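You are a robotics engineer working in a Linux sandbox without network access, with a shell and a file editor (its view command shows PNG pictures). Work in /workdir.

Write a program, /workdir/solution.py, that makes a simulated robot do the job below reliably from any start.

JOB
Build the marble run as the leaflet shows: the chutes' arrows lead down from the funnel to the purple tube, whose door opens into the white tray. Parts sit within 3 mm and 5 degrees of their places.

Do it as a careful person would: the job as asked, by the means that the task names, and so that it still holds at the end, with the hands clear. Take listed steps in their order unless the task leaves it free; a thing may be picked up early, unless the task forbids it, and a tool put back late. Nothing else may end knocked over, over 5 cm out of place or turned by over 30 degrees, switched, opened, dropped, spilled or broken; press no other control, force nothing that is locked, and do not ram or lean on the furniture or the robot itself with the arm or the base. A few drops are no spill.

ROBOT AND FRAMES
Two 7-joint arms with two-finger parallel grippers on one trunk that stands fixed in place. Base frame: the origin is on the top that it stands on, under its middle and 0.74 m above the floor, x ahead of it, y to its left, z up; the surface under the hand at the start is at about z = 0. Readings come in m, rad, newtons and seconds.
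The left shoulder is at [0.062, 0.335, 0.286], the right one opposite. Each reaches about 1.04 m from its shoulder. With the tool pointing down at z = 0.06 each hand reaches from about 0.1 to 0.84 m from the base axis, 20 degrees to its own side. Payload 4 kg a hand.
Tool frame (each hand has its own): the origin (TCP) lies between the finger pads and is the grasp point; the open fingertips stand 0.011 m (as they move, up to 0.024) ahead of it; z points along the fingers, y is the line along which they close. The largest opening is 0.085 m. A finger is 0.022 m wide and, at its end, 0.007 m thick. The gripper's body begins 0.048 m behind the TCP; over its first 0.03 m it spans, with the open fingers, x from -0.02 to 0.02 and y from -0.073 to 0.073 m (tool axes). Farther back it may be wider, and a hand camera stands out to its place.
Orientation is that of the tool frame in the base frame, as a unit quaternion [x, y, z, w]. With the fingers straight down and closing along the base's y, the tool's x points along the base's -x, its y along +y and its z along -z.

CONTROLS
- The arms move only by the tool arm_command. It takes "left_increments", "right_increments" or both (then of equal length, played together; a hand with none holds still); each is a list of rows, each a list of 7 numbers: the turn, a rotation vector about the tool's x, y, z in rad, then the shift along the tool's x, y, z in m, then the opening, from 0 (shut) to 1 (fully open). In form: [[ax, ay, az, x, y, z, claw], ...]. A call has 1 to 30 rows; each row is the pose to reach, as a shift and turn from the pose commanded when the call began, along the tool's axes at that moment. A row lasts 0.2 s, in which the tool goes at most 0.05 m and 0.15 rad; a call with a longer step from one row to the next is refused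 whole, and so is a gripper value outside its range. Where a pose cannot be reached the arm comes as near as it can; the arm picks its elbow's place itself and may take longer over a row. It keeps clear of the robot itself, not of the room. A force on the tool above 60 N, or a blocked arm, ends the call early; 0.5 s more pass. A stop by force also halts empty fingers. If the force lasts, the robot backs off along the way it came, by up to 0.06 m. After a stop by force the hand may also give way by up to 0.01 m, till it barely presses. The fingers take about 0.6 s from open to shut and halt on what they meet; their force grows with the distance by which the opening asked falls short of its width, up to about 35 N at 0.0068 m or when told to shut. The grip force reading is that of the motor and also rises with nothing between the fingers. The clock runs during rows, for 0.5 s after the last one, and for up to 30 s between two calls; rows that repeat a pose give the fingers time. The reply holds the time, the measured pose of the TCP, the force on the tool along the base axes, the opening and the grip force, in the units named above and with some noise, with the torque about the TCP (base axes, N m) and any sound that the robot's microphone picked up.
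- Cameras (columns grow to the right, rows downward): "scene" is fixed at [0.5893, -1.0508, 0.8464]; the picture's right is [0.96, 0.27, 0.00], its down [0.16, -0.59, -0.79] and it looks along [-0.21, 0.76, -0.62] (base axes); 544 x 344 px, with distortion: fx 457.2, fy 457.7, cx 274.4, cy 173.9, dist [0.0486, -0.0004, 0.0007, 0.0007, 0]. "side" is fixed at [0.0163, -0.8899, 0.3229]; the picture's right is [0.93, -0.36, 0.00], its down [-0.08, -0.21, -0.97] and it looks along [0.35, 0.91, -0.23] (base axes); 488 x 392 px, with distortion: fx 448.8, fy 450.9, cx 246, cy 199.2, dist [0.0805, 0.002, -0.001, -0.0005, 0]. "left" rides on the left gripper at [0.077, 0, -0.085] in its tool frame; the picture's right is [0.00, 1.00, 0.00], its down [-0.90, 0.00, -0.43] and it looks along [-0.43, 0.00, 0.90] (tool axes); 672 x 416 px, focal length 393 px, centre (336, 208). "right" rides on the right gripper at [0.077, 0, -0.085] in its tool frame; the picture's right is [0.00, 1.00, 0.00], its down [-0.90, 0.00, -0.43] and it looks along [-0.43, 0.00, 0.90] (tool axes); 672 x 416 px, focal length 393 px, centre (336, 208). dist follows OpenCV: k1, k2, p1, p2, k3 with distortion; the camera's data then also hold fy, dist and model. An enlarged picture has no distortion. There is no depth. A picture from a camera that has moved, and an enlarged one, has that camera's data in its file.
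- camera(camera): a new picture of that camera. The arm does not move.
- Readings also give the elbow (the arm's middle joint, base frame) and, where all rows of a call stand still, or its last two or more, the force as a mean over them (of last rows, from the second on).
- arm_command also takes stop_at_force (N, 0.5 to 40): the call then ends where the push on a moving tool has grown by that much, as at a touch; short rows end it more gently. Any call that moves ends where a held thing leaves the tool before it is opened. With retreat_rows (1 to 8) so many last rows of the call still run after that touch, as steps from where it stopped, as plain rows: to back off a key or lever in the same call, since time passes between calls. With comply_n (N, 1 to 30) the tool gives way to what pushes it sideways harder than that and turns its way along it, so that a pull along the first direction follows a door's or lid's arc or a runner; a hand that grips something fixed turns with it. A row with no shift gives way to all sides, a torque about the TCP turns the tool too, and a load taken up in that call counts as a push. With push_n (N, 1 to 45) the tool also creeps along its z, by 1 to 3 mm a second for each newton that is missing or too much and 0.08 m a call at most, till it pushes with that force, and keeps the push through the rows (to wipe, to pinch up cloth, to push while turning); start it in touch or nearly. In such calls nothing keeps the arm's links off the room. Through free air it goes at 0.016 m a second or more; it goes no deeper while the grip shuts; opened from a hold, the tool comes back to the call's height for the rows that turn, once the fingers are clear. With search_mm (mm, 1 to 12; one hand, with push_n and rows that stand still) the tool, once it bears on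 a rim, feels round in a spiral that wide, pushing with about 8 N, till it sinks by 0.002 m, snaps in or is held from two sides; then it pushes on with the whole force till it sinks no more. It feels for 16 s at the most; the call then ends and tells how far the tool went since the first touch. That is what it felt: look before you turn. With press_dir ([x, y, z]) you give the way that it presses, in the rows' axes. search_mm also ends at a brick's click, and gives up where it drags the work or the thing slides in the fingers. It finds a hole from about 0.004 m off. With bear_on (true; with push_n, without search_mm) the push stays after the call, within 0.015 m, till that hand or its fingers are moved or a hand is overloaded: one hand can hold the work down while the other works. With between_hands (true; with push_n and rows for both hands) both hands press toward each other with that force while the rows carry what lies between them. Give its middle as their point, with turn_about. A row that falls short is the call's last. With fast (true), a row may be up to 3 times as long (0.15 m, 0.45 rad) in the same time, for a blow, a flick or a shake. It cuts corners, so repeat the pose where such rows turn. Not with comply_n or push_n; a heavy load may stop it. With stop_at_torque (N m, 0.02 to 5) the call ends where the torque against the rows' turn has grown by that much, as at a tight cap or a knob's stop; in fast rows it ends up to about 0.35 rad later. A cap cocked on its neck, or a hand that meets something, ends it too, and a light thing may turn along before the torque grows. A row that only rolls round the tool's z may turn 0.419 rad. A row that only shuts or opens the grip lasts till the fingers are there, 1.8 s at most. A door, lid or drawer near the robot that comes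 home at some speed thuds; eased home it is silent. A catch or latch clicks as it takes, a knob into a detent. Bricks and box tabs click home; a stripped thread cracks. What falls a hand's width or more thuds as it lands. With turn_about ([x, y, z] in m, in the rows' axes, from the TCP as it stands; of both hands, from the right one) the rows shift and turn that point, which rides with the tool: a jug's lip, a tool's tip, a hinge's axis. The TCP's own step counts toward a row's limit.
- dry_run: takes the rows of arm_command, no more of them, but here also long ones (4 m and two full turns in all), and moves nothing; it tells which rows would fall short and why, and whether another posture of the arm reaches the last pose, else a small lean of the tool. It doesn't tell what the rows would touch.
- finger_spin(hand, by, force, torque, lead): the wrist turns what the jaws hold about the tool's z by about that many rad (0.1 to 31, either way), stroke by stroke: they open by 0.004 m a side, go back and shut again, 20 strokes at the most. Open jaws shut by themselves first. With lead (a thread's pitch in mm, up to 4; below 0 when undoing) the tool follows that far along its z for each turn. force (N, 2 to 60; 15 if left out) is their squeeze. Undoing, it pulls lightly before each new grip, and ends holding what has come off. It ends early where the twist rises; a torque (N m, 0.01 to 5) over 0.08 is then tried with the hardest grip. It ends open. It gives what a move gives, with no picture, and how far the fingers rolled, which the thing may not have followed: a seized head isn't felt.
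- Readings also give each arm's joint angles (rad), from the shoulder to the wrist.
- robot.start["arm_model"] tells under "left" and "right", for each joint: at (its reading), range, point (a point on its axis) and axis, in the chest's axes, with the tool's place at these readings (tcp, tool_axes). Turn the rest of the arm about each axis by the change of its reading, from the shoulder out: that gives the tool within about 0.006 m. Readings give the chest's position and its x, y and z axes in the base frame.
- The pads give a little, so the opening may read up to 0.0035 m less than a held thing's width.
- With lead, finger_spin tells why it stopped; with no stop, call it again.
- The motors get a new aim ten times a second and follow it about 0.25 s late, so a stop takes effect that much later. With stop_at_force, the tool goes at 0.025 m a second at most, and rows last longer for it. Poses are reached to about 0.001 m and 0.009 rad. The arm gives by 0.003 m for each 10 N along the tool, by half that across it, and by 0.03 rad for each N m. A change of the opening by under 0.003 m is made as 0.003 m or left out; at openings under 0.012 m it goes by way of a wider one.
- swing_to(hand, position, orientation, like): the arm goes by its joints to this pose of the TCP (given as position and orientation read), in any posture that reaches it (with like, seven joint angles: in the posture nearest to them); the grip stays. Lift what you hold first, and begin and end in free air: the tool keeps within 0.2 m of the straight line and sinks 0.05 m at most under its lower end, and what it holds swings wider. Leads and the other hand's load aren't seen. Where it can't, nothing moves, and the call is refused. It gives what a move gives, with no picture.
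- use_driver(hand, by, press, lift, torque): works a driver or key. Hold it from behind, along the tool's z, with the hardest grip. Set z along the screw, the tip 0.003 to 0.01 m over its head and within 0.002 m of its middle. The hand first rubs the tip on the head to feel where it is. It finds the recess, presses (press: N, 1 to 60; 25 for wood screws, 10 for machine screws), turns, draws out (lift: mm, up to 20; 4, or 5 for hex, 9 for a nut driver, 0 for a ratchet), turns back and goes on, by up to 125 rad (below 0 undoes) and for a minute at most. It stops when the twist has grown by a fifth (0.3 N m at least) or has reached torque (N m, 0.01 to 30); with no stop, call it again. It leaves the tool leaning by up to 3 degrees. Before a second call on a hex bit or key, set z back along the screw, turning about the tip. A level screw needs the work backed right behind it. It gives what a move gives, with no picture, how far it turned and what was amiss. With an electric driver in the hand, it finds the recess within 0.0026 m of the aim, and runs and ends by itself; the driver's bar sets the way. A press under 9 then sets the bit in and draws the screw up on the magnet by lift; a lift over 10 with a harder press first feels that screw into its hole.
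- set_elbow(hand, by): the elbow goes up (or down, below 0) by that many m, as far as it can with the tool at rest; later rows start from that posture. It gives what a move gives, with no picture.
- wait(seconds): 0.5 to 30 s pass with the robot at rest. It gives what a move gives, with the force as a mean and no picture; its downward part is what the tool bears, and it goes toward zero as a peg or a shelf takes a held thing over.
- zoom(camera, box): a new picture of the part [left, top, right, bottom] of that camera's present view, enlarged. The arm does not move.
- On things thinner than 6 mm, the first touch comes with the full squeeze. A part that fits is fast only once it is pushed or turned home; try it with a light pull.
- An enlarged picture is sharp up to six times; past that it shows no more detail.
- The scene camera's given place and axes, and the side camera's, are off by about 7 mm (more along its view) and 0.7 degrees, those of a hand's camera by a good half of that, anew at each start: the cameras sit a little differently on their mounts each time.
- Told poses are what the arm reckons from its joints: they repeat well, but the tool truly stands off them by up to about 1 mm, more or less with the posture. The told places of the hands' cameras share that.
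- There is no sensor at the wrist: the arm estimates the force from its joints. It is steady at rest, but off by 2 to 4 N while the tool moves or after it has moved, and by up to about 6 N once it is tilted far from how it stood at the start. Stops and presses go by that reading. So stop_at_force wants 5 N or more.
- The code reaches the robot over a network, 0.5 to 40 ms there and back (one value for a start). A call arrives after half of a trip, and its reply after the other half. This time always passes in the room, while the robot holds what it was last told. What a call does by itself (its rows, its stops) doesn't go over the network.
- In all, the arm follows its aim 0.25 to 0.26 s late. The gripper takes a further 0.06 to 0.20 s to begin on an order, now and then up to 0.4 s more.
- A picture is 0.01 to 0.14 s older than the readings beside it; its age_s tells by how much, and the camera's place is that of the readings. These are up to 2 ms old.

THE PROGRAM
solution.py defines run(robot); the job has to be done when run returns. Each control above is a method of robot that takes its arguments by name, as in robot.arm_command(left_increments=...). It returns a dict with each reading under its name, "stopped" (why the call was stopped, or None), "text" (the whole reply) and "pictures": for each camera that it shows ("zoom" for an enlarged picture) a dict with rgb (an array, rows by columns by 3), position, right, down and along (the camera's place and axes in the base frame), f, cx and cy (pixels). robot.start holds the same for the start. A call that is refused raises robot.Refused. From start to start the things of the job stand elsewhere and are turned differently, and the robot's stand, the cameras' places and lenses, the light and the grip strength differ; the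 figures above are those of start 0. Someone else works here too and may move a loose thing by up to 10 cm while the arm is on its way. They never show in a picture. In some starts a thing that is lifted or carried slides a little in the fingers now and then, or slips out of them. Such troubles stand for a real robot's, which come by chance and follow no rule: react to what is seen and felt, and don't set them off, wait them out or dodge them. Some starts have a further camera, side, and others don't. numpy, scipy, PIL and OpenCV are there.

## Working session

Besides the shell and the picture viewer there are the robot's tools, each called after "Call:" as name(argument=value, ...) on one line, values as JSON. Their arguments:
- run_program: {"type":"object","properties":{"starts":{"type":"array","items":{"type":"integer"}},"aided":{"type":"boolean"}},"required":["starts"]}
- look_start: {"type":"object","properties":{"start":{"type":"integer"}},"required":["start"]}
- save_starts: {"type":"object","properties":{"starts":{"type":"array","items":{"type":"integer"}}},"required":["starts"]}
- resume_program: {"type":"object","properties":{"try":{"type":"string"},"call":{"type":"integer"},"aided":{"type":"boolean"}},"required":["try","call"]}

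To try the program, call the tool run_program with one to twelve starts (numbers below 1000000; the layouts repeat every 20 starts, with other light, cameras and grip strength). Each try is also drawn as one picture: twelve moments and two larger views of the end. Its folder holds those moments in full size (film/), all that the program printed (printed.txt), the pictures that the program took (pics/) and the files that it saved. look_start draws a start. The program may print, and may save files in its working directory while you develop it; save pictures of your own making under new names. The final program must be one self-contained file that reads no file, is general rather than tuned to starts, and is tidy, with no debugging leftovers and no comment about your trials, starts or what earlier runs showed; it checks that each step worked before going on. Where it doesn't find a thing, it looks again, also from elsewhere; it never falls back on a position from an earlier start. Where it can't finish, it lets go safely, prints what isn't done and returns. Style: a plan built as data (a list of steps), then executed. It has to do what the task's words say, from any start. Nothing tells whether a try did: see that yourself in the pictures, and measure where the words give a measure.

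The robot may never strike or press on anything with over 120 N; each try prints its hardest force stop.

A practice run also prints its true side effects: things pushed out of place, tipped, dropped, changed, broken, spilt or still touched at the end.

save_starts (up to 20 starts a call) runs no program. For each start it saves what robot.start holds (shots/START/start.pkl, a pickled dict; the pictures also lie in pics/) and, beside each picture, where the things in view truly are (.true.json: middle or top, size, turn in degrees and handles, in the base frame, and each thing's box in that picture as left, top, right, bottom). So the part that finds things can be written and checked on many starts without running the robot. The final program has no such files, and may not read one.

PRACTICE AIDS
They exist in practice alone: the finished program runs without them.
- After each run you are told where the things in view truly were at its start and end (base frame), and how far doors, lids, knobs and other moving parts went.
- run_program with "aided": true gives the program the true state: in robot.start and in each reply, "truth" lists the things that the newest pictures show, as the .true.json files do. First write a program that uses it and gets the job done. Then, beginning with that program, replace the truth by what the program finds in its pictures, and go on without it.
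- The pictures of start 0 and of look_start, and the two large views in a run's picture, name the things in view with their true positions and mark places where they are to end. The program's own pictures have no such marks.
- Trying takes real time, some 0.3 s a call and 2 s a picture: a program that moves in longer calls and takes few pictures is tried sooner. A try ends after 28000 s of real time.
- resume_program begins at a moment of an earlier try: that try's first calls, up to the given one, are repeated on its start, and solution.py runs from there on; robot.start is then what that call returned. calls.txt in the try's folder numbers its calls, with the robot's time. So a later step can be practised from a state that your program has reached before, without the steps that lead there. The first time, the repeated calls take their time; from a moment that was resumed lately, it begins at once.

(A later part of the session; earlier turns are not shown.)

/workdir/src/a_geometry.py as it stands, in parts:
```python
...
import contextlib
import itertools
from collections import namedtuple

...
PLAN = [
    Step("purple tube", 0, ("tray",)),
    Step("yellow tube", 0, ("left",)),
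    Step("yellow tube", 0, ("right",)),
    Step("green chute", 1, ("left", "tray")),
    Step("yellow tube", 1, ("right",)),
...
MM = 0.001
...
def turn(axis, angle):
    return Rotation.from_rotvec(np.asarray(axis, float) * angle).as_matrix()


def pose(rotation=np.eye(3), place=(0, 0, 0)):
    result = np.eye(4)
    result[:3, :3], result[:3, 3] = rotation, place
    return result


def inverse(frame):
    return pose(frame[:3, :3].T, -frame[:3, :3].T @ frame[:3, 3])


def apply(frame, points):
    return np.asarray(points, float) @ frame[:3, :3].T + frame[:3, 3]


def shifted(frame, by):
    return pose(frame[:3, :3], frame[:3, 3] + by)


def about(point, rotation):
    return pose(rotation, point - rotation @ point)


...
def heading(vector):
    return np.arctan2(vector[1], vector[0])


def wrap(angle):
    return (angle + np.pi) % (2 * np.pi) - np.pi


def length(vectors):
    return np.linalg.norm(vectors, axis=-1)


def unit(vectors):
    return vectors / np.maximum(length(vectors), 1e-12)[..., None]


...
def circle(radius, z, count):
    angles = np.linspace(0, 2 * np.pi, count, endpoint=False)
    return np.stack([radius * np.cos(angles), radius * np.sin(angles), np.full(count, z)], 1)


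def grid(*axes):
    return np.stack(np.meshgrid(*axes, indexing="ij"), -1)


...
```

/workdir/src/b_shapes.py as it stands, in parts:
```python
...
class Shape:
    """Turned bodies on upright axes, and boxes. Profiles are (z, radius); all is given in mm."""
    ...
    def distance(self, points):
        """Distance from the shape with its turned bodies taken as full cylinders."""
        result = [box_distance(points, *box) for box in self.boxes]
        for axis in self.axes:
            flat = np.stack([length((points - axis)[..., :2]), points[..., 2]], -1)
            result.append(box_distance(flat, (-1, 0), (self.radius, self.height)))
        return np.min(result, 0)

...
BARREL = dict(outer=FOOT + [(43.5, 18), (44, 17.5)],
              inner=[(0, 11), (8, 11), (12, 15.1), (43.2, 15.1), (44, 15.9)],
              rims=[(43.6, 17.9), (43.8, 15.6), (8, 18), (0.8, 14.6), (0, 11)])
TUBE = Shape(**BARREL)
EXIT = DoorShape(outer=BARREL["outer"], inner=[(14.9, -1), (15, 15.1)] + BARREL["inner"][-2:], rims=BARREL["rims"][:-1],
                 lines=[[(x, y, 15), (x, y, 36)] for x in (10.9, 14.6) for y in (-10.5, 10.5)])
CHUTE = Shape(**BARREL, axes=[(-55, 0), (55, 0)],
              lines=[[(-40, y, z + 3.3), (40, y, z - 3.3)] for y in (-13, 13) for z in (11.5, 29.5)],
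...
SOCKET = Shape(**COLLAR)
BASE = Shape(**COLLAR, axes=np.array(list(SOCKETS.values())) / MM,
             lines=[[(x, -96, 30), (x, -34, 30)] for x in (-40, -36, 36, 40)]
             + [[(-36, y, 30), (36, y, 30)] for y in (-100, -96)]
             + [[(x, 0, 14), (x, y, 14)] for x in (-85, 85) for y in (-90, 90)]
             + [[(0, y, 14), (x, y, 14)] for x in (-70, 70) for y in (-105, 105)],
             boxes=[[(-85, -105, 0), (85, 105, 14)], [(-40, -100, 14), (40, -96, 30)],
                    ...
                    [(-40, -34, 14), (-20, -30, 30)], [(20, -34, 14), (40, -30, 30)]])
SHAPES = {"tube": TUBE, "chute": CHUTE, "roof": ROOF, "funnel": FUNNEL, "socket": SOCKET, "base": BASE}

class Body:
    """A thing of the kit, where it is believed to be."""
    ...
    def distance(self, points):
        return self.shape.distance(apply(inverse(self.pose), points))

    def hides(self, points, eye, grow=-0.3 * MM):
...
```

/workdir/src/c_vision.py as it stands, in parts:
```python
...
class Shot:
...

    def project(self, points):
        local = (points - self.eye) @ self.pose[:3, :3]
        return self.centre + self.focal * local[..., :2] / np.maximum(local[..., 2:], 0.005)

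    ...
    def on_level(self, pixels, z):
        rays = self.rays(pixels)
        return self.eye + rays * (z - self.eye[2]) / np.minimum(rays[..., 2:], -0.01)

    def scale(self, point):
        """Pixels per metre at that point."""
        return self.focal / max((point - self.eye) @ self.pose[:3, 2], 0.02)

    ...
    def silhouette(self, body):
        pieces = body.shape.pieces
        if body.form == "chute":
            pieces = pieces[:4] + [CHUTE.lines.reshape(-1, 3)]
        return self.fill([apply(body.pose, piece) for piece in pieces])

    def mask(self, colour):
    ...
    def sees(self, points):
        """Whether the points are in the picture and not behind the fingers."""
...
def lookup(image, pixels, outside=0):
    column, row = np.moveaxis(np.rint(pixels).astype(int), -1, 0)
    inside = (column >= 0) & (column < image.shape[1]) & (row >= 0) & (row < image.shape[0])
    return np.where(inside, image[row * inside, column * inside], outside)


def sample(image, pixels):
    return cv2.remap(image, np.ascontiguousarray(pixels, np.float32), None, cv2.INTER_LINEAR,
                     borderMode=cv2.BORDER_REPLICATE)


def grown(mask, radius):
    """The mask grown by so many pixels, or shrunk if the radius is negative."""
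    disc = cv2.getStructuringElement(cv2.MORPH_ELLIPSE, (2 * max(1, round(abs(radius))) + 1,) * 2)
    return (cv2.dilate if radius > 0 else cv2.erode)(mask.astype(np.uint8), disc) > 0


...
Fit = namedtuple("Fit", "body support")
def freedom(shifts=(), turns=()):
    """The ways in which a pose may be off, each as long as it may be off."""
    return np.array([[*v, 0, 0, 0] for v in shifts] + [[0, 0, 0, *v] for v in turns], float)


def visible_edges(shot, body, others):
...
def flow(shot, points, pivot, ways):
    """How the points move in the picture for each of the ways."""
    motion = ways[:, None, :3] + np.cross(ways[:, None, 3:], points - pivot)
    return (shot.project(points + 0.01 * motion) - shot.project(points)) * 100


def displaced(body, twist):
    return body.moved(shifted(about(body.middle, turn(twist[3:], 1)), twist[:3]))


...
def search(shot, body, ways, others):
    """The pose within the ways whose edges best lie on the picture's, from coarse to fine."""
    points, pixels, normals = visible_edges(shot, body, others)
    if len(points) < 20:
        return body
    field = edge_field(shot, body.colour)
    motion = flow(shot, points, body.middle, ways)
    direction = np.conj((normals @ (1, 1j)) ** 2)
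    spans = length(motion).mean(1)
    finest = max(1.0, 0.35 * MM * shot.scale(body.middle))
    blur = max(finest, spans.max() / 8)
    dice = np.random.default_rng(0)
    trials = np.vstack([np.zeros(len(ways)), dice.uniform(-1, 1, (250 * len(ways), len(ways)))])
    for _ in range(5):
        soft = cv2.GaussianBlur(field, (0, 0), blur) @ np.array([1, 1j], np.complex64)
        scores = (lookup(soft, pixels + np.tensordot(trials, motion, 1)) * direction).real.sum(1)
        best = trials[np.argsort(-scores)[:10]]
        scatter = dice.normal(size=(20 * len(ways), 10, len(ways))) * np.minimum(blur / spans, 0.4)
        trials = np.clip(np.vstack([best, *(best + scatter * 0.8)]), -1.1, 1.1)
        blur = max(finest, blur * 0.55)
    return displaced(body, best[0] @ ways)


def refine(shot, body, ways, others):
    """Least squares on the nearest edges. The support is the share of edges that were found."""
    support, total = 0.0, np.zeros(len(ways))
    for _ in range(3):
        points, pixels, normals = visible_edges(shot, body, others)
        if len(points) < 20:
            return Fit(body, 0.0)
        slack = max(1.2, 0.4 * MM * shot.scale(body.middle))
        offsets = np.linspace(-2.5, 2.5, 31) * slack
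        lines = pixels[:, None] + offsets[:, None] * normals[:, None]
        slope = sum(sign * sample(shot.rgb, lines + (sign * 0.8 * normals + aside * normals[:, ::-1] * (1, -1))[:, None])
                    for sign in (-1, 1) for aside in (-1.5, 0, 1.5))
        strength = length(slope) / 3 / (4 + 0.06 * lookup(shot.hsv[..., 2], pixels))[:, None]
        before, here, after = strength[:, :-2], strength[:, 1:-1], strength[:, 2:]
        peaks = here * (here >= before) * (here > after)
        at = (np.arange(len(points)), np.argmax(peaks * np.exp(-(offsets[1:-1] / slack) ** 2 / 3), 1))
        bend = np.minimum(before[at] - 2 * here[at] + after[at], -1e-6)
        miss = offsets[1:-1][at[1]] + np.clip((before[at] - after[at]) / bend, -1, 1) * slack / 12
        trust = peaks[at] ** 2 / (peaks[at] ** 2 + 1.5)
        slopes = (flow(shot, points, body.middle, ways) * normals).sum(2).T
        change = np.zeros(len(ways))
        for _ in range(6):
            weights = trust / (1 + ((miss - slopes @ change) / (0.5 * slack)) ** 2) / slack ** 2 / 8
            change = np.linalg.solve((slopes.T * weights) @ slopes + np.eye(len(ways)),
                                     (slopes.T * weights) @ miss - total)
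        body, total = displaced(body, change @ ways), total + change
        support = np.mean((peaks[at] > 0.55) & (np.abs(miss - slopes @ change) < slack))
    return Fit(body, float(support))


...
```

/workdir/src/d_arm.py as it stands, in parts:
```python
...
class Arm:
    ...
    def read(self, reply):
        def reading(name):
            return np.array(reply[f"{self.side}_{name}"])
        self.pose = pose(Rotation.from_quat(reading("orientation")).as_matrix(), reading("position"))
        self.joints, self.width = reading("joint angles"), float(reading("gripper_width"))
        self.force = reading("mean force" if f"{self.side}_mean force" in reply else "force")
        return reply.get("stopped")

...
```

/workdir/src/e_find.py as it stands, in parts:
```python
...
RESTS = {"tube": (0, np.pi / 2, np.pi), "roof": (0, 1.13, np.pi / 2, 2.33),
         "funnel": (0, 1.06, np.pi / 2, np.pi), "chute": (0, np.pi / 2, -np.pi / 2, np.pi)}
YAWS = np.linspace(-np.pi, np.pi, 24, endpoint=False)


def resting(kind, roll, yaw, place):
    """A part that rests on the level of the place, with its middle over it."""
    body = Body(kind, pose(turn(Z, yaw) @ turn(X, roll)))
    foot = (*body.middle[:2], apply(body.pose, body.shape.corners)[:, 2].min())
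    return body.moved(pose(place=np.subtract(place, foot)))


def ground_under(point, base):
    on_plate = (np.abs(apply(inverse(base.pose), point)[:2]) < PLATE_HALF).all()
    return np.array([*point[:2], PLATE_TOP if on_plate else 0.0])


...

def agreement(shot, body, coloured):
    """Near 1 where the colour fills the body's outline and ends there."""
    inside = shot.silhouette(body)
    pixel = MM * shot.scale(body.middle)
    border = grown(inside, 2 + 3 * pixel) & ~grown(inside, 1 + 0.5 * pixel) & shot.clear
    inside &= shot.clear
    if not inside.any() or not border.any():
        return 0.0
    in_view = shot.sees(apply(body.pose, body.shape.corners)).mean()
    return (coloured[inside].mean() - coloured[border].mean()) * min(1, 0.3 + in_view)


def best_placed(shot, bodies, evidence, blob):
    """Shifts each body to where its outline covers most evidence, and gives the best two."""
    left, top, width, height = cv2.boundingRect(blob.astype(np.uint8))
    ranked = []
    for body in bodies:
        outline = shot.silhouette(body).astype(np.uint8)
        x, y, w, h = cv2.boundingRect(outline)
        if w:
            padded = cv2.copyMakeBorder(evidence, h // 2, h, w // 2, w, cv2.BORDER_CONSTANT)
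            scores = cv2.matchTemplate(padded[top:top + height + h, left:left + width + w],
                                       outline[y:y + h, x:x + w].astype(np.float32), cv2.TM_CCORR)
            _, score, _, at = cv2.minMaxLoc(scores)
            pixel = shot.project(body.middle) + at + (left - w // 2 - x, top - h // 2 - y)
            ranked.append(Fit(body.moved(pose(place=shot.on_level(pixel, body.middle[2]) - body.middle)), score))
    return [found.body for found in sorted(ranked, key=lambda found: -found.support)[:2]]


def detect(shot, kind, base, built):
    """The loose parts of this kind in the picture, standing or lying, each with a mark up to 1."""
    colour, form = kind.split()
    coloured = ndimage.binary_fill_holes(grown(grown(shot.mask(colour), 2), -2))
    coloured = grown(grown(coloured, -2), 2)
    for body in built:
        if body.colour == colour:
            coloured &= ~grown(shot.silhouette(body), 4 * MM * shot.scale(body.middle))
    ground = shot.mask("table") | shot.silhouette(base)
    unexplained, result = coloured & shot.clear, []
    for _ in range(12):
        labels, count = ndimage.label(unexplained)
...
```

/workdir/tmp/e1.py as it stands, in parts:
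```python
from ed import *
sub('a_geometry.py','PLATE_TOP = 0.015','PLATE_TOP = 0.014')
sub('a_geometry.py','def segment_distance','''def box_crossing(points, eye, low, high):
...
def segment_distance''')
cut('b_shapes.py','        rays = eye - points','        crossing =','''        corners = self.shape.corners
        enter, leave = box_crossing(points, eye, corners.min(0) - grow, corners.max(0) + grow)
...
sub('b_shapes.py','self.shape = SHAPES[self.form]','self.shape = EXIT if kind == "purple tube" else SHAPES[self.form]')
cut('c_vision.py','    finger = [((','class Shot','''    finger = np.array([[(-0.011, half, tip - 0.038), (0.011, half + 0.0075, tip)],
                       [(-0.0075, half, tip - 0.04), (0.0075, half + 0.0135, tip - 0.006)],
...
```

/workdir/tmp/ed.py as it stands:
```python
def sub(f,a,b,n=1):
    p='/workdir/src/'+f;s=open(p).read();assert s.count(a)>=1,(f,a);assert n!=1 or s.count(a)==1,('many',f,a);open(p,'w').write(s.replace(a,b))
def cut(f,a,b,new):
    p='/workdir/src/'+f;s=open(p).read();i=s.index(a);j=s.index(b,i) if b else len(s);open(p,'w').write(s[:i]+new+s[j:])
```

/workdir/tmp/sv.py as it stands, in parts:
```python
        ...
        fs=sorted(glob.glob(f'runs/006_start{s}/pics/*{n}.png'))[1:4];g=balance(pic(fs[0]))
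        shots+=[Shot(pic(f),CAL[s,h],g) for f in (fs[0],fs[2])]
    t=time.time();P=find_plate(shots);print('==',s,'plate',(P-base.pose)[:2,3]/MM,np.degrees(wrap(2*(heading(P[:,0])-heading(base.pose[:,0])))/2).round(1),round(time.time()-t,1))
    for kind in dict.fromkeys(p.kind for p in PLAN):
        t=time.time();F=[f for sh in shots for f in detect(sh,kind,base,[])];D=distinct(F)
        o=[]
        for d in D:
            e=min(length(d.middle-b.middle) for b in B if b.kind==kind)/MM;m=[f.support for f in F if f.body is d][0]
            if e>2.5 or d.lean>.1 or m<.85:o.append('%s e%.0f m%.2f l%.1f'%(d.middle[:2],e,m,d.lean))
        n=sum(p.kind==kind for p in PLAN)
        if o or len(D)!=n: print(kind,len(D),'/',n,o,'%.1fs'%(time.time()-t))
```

View /workdir/tmp/a.png

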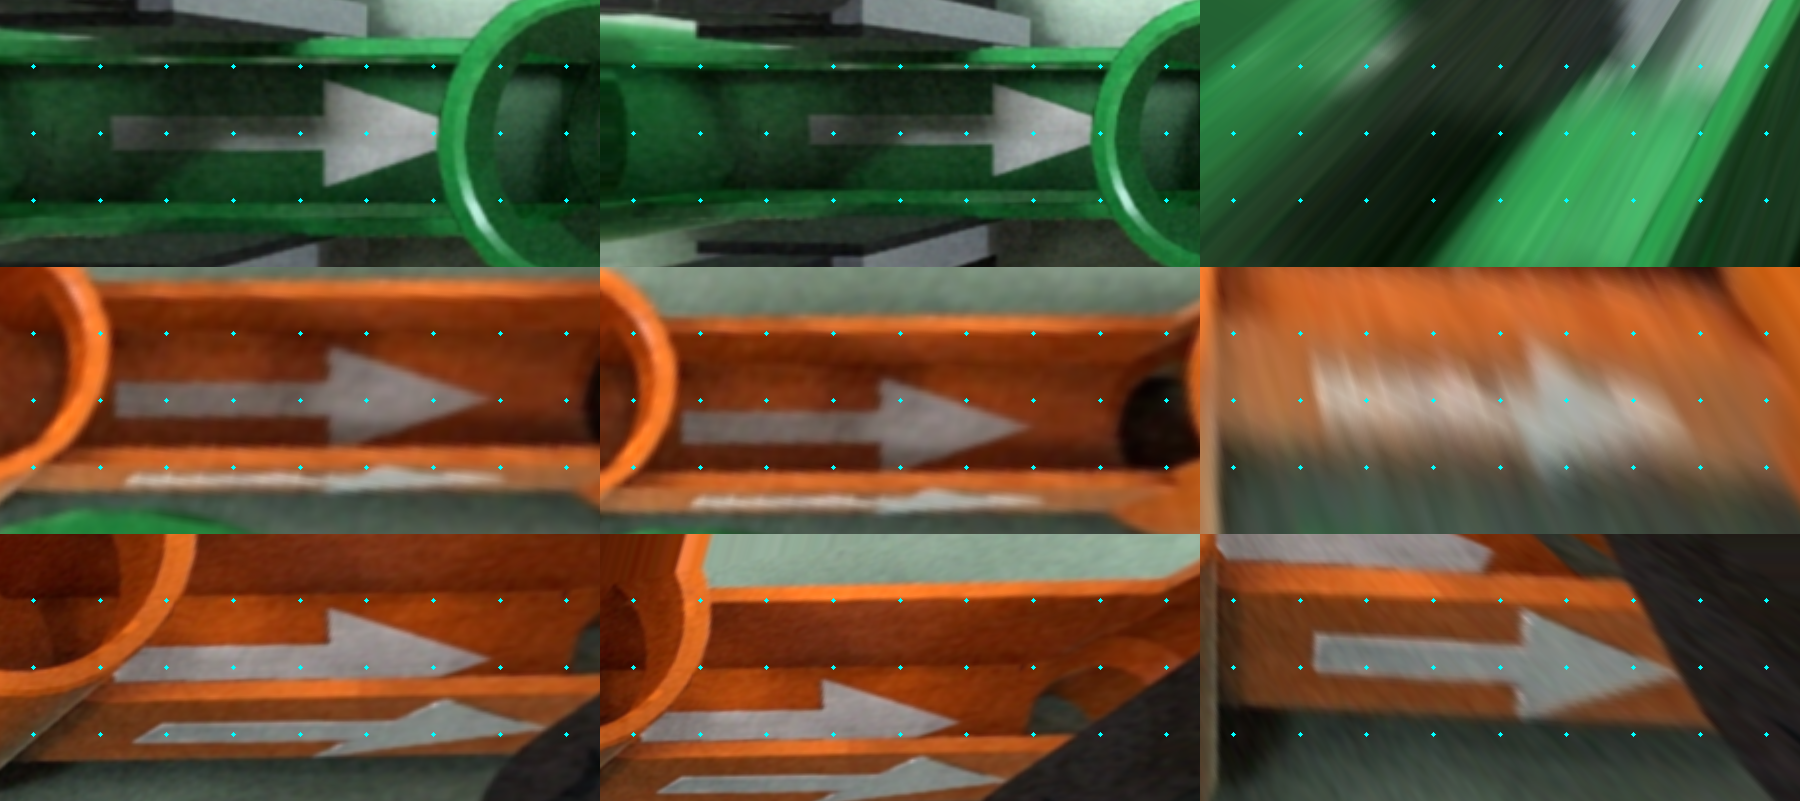

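```bash
cd /workdir; cat > tmp/e2.py <<'E'
from ed import *
sub('a_geometry.py','import itertools\nfrom collections import namedtuple','import copy\nimport itertools\nfrom collections import Counter, namedtuple')
cut('a_geometry.py','def inverse','def apply','''def inverse(frame):
    return np.linalg.inv(frame)


''')
cut('a_geometry.py','def shifted','def about','''def shifted(frame, by):
    return pose(place=by) @ frame


''')
cut('b_shapes.py','CHUTE = Shape','ROOF =','''SLOPE = -0.055
CHUTE = Shape(**BARREL, axes=[(-55, 0), (55, 0)],
              lines=[[(x, y, z + SLOPE * x) for x in (-40, 40)] for y in (-13, 13) for z in (12.5, 29.5)],
              boxes=[[(-40, -13, 10.5), (40, 13, 12)], [(-42, -13, 14), (42, -10, 28.5)],
                     [(-42, 10, 14), (42, 13, 28.5)]])
RIM = Shape(outer=[(35, 18)] + BARREL["outer"][-2:], inner=BARREL["inner"], rims=BARREL["rims"][:2])
''')
sub('b_shapes.py','"socket": SOCKET, "base": BASE}','\n          "rim": RIM, "socket": SOCKET, "base": BASE}')
sub('b_shapes.py','FUNNEL, \n','FUNNEL,\n')
sub('c_vision.py','    def project(self','''    def around(self, point, radius):
        """The part of the picture that shows everything within the radius of the point."""
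        middle, half = self.project(point), 1.35 * radius * self.scale(point) + 8
        size = np.array(self.size[::-1])
        left, top = np.clip(middle - half, 0, size - 8).astype(int)
        right, bottom = np.clip(middle + half, 8, size).astype(int)
        part = copy.copy(self)
        part.rgb, part.hsv, part.clear = (v[top:bottom, left:right] for v in (self.rgb, self.hsv, self.clear))
        part.centre, part.size, part.masks = self.centre - (left, top), part.clear.shape, {}
        return part

    def project(self''')
sub('c_vision.py','''    points, pixels, normals = visible_edges(shot, body, others)
    if len(points) < 20:
        return body
''','''    shot = shot.around(body.middle, body.shape.reach + length(np.abs(ways[:, :3]).sum(0)))
    points, pixels, normals = (v[::1 + len(v) // 200] for v in visible_edges(shot, body, others))
    if len(points) < 20:
        return body
''')
cut('c_vision.py','def refine',None,'''def nearest_edges(shot, body, ways, others):
    """For each edge point: how far off the picture's edge is, its strength, and what the ways do to it."""
    points, pixels, normals = visible_edges(shot, body, others)
    if not len(points):
        return np.zeros((0, 2 + len(ways)))
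    slack = max(1.2, 0.4 * MM * shot.scale(body.middle))
    offsets = np.linspace(-2.5, 2.5, 31)
    lines = pixels[:, None] + slack * offsets[:, None] * normals[:, None]
    along = normals[:, ::-1] * (1, -1)
    step = sum(sign * sample(shot.rgb, lines + (sign * 0.8 * normals + aside * along)[:, None])
               for sign in (-1, 1) for aside in (-1.5, 0, 1.5))
    strength = length(step) / 3 / (4 + 0.06 * lookup(shot.hsv[..., 2], pixels))[:, None]
    before, here, after = strength[:, :-2], strength[:, 1:-1], strength[:, 2:]
    peaks = here * (here >= before) * (here > after)
    at = (np.arange(len(points)), np.argmax(peaks * np.exp(-offsets[1:-1] ** 2 / 3), 1))
    bend = np.minimum(before[at] - 2 * here[at] + after[at], -1e-6)
    miss = offsets[1:-1][at[1]] + np.clip((before[at] - after[at]) / bend, -1, 1) / 12
    slopes = (flow(shot, points, body.middle, ways) * normals).sum(2).T / slack
    return np.column_stack([miss, peaks[at], slopes])


def refine(views, body, ways):
    """Least squares over pairs of a shot and the bodies in the way. Support is the share of edges found."""
    support, total = 0.0, np.zeros(len(ways))
    for _ in range(3):
        edges = np.vstack([nearest_edges(shot, body, ways, others) for shot, others in views])
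        if len(edges) < 20:
            return Fit(body, 0.0)
        miss, strength, slopes = edges[:, 0], edges[:, 1], edges[:, 2:]
        change = np.zeros(len(ways))
        for _ in range(6):
            weights = strength ** 2 / (strength ** 2 + 1.5) / (8 + 32 * (miss - slopes @ change) ** 2)
            change = np.linalg.solve((slopes.T * weights) @ slopes + np.eye(len(ways)),
                                     (slopes.T * weights) @ miss - total)
        body, total = displaced(body, change @ ways), total + change
        support = np.mean((strength > 0.55) & (np.abs(miss - slopes @ change) < 1))
    return Fit(body, float(support))


def fit(shot, body, ways, others=()):
    return refine([(shot, others)], search(shot, body, ways, others), ways)


''')
cut('e_find.py','def agreement','def best_placed','''def agreement(shot, body, coloured):
    """Near 1 where the colour fills the body's outline and ends there."""
    inside = shot.silhouette(body)
    pixel = MM * shot.scale(body.middle)
    border = grown(inside, 2 + 3 * pixel) & ~grown(inside, 1 + 0.5 * pixel) & shot.clear
    inside &= shot.clear
    if not inside.any() or not border.any():
        return 0.0
    covered = np.any([shot.mask(colour) for colour in PART_COLOURS], 0) & ~coloured
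    in_view = shot.sees(apply(body.pose, body.shape.corners)).mean()
    return ((coloured + 0.6 * covered)[inside].mean() - coloured[border].mean()) * min(1, 0.3 + in_view)


def door_found(shot, tube):
    """The purple tube turned to where one sees out through its door; or None."""
    mouth = apply(tube.pose, np.vstack([circle(r * MM, TUBE.height, 4 * r) for r in range(2, 15, 2)]))
    mouth = mouth[shot.sees(mouth)]
    hue = lookup(shot.hsv[..., 0], shot.project(mouth))
    bright = lookup(shot.rgb[..., 1], shot.project(mouth)) > 30
    through = bright & (hue > 15) & (hue < 200)
    beyond = mouth + 0.08 * unit(mouth - shot.eye)
    turned = [Body(tube.kind, tube.pose @ pose(turn(Z, yaw))) for yaw in np.arange(0, 2 * np.pi, 0.06)]
    open_rays = [~body.hides(beyond, shot.eye, 0) for body in turned]
    overlap = [(rays & through).sum() / ((rays | through).sum() + 12) for rays in open_rays]
    return turned[np.argmax(overlap)] if max(overlap) > 0.4 else None


def arrow_found(shot, chute):
    """The chute turned to where its white arrows point; or None."""
    x, across = grid(np.arange(-30, 31, 2) * MM, np.arange(-7, 8) * MM).reshape(-1, 2).T
    arrow = np.abs(across) < np.where(x < 0.004, 0.0027 * (x > -0.028), (0.028 - x) * 0.32)
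    faces = [np.stack([x, across, 0.014 + SLOPE * x], 1)]
    faces += [np.stack([x, 0 * x + y, 0.0205 + SLOPE * x + across], 1) for y in (-0.013, 0.013)]
    fits = []
    for yaw in (0, np.pi):
        body = Body(chute.kind, chute.pose @ pose(turn(Z, yaw)))
        eye = unit(apply(inverse(body.pose), shot.eye))
        points = apply(body.pose, np.vstack(faces))
        seen = np.repeat([eye[2] > 0.3, eye[1] < -0.35, eye[1] > 0.35], len(x))
        seen &= shot.sees(points) & ~body.hides(points, shot.eye)
        if seen.sum() < 100:
            return None
        pale = -sample(shot.hsv, shot.project(points[seen])[None])[0, :, 1]
        drawn = np.tile(arrow, 3)[seen]
        fits.append(Fit(body, unit(pale - pale.mean()) @ unit(drawn - drawn.mean())))
    worse, better = sorted(fits, key=lambda found: found.support)
    return better.body if better.support > max(0.5, worse.support + 0.1) else None


''')
cut('e_find.py','def detect',None,'''def colour_patches(shot, colour, built):
    """Where loose things of that colour are, without holes and specks."""
    coloured = ndimage.binary_fill_holes(grown(grown(shot.mask(colour), 2), -2))
    for body in built:
        if body.colour == colour:
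            coloured &= ~grown(shot.silhouette(body), min(12, 3 * MM * shot.scale(body.middle)))
    return grown(grown(coloured, -1), 1)


def sight(shot, kind, seed, base, explained):
    """The resting pose that best explains the patch of colour at the seed; or None."""
    colour, form = kind.split()
    coloured = colour_patches(shot, colour, explained) & shot.clear
    labels, count = ndimage.label(coloured)
    if not count:
        return None
    pixels = np.argwhere(coloured)
    blob = labels == labels[tuple(pixels[length(pixels[:, ::-1] - shot.project(seed)).argmin()])]
    ground = shot.mask("table") | shot.silhouette(base)
    if ground[grown(blob, 3 + 6 * MM * shot.scale(seed)) & ~blob].sum() < 0.08 * blob.sum():
        return None
    evidence = (coloured - (0.4 + 0.6 * ground) * (~coloured & ~shot.mask(colour) & shot.clear)).astype(np.float32)
    best = Fit(None, 0.5)
    for roll in RESTS[form]:
        yaws = YAWS[:12] if form == "chute" else YAWS if 0 < roll < np.pi else [0]
        ways = freedom([X * 0.006, Y * 0.006], [Z * 0.2] if len(yaws) > 1 else [])
        bodies = [resting(kind, roll, yaw, ground_under(seed, base)) for yaw in yaws]
        for body in best_placed(shot, bodies, evidence, blob):
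            body, support = fit(shot, body, ways)
            mark = 0.6 * agreement(shot, body, coloured) + 0.4 * support - 0.03 * (roll != 0)
            best = max(best, Fit(body, mark), key=lambda found: found.support)
        if best.support > 0.88:
            break
    if best.body is None:
        return None
    turned = arrow_found(shot, best.body) if form == "chute" else \\
        door_found(shot, best.body) if best.body.shape is EXIT else best.body
    return Sighting(turned or best.body, best.support, turned is not None, shot.scale(seed) * MM)


def detect(shot, kind, base, built):
    """The loose parts of this kind in the picture, standing or lying."""
    colour, form = kind.split()
    unexplained, result = colour_patches(shot, colour, built) & shot.clear, []
    for _ in range(20):
        labels, count = ndimage.label(unexplained)
        if not count:
            break
        blob = labels == 1 + np.bincount(labels.ravel())[1:].argmax()
        seed = shot.on_level(np.argwhere(blob).mean(0)[::-1], 0.022)
        pixel = MM * shot.scale(seed)
        if seed[0] > -0.01 and pixel > 0.4 and blob.sum() > (1200 if form == "chute" else 450) * pixel ** 2:
            found = sight(shot.around(seed, SHAPES[form].reach + 0.05), kind, seed, base,
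                          built + [other.body for other in result])
            if found:
                result.append(found)
                blob &= grown(shot.silhouette(found.body), 3 * pixel)
        unexplained &= ~blob
    return result


def gone(shot, body):
    """Whether the picture shows bare table or wood where the body was."""
    inside = shot.silhouette(body) & shot.clear
    if not inside.any() or shot.sees(apply(body.pose, body.shape.corners)).mean() < 0.4:
        return False
    bare = (shot.mask("table") | shot.mask("wooden")) & ~colour_patches(shot, body.colour, [])
    return bare[inside].mean() > 0.5


def distinct(sightings):
    """The best sightings first, without those that repeat or overlap a better one."""
    kept = []
    for new in sorted(sightings, key=lambda s: -s.mark - 0.1 * s.turned - 0.12 * np.log(min(s.detail, 2))):
        if all(min(old.body.distance(new.body.middle), new.body.distance(old.body.middle)) > 0.01 for old in kept):
            kept.append(new)
    return kept


''')
sub('e_find.py','YAWS = np.linspace(-np.pi, np.pi, 24, endpoint=False)\n','''YAWS = np.linspace(-np.pi, np.pi, 24, endpoint=False)
PART_COLOURS = sorted({step.kind.split()[0] for step in PLAN})
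# Mark goes up to 1, turned tells that the arrow or door was seen, detail is in pixels a mm.
Sighting = namedtuple("Sighting", "body mark turned detail")
''')
E
python3 tmp/e2.py
python3 - <<'E'
s=open('/workdir/tmp/sv.py').read()
s=s.replace("for f in (fs[0],fs[2])]","for f in fs]")
a=s.index("    for kind in dict")
s=s[:a]+'''    t=time.time()
    for kind in dict.fromkeys(p.kind for p in PLAN):
        n=sum(p.kind==kind for p in PLAN);D=[]
        for sh in shots: D=distinct([d for d in D if not gone(sh,d.body)]+detect(sh,kind,base,[]))[:n]
        o=[]
        for d in D:
            b=min([b for b in B if b.kind==kind],key=lambda b:length(d.body.middle-b.middle));e=length(d.body.middle-b.middle)/MM
            ye=np.degrees(wrap(heading(d.body.pose[:,0])-heading(b.pose[:,0]))) if 'chute' in kind or 'purple' in kind else 0
            if e>4 or d.body.lean>.1 or d.mark<.75 or not d.turned or abs(ye)>3:o.append('%s e%.0f m%.2f l%.1f %s ye%.0f'%(d.body.middle[:2],e,d.mark,d.body.lean,d.turned,ye))
        if o or len(D)!=n: print(kind,len(D),'/',n,o)
    print('%.1fs'%(time.time()-t))
'''
open('/workdir/tmp/sv.py','w').write(s)
E
time python3 tmp/sv.py 0 1 2 3 4 5 6 7 8 9
```

```text
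== 0 plate [0. 1.] 0.8 0.3
purple tube 1 / 1 ['[ 0.34 -0.22] e0 m0.83 l0.0 False ye-144']
13.6s
== 1 plate [3. 1.] -1.0 0.3
purple tube 1 / 1 ['[ 0.27 -0.39] e2 m0.78 l0.0 True ye5']
14.4s
== 2 plate [0. 1.] -0.3 0.3
purple tube 1 / 1 ['[ 0.44 -0.33] e2 m0.87 l0.0 False ye3']
yellow tube 5 / 5 ['[ 0.42 -0.41] e5 m0.91 l0.0 True ye0']
blue chute 1 / 1 ['[0.13 0.15] e5 m0.90 l0.0 True ye0']
orange chute 1 / 1 ['[0.5  0.08] e5 m0.86 l0.0 True ye0']
teal funnel 1 / 1 ['[ 0.33 -0.44] e5 m0.86 l0.0 True ye0']
13.4s
== 3 plate [-1. -1.] -1.0 0.3
purple tube 1 / 1 ['[ 0.41 -0.21] e1 m0.84 l0.0 False ye-9']
14.7s
== 4 plate [0. 0.] -0.6 0.3
15.2s
== 5 plate [0. 1.] -0.9 0.3
purple tube 1 / 1 ['[ 0.25 -0.16] e1 m0.79 l0.0 False ye-22']
16.6s
== 6 plate [2. 0.] 1.0 0.3
purple tube 1 / 1 ['[ 0.54 -0.09] e0 m0.86 l0.0 False ye-168']
15.2s
== 7 plate [3. 0.] -0.6 0.3
purple tube 1 / 1 ['[ 0.28 -0.24] e1 m0.83 l0.0 False ye-92']
15.2s
== 8 plate [ 5. -1.] 0.8 0.3
15.0s
== 9 plate [-1. -1.] 0.5 0.3
14.6s
real	2m33.145s
user	2m28.740s
sys	0m1.120s
```

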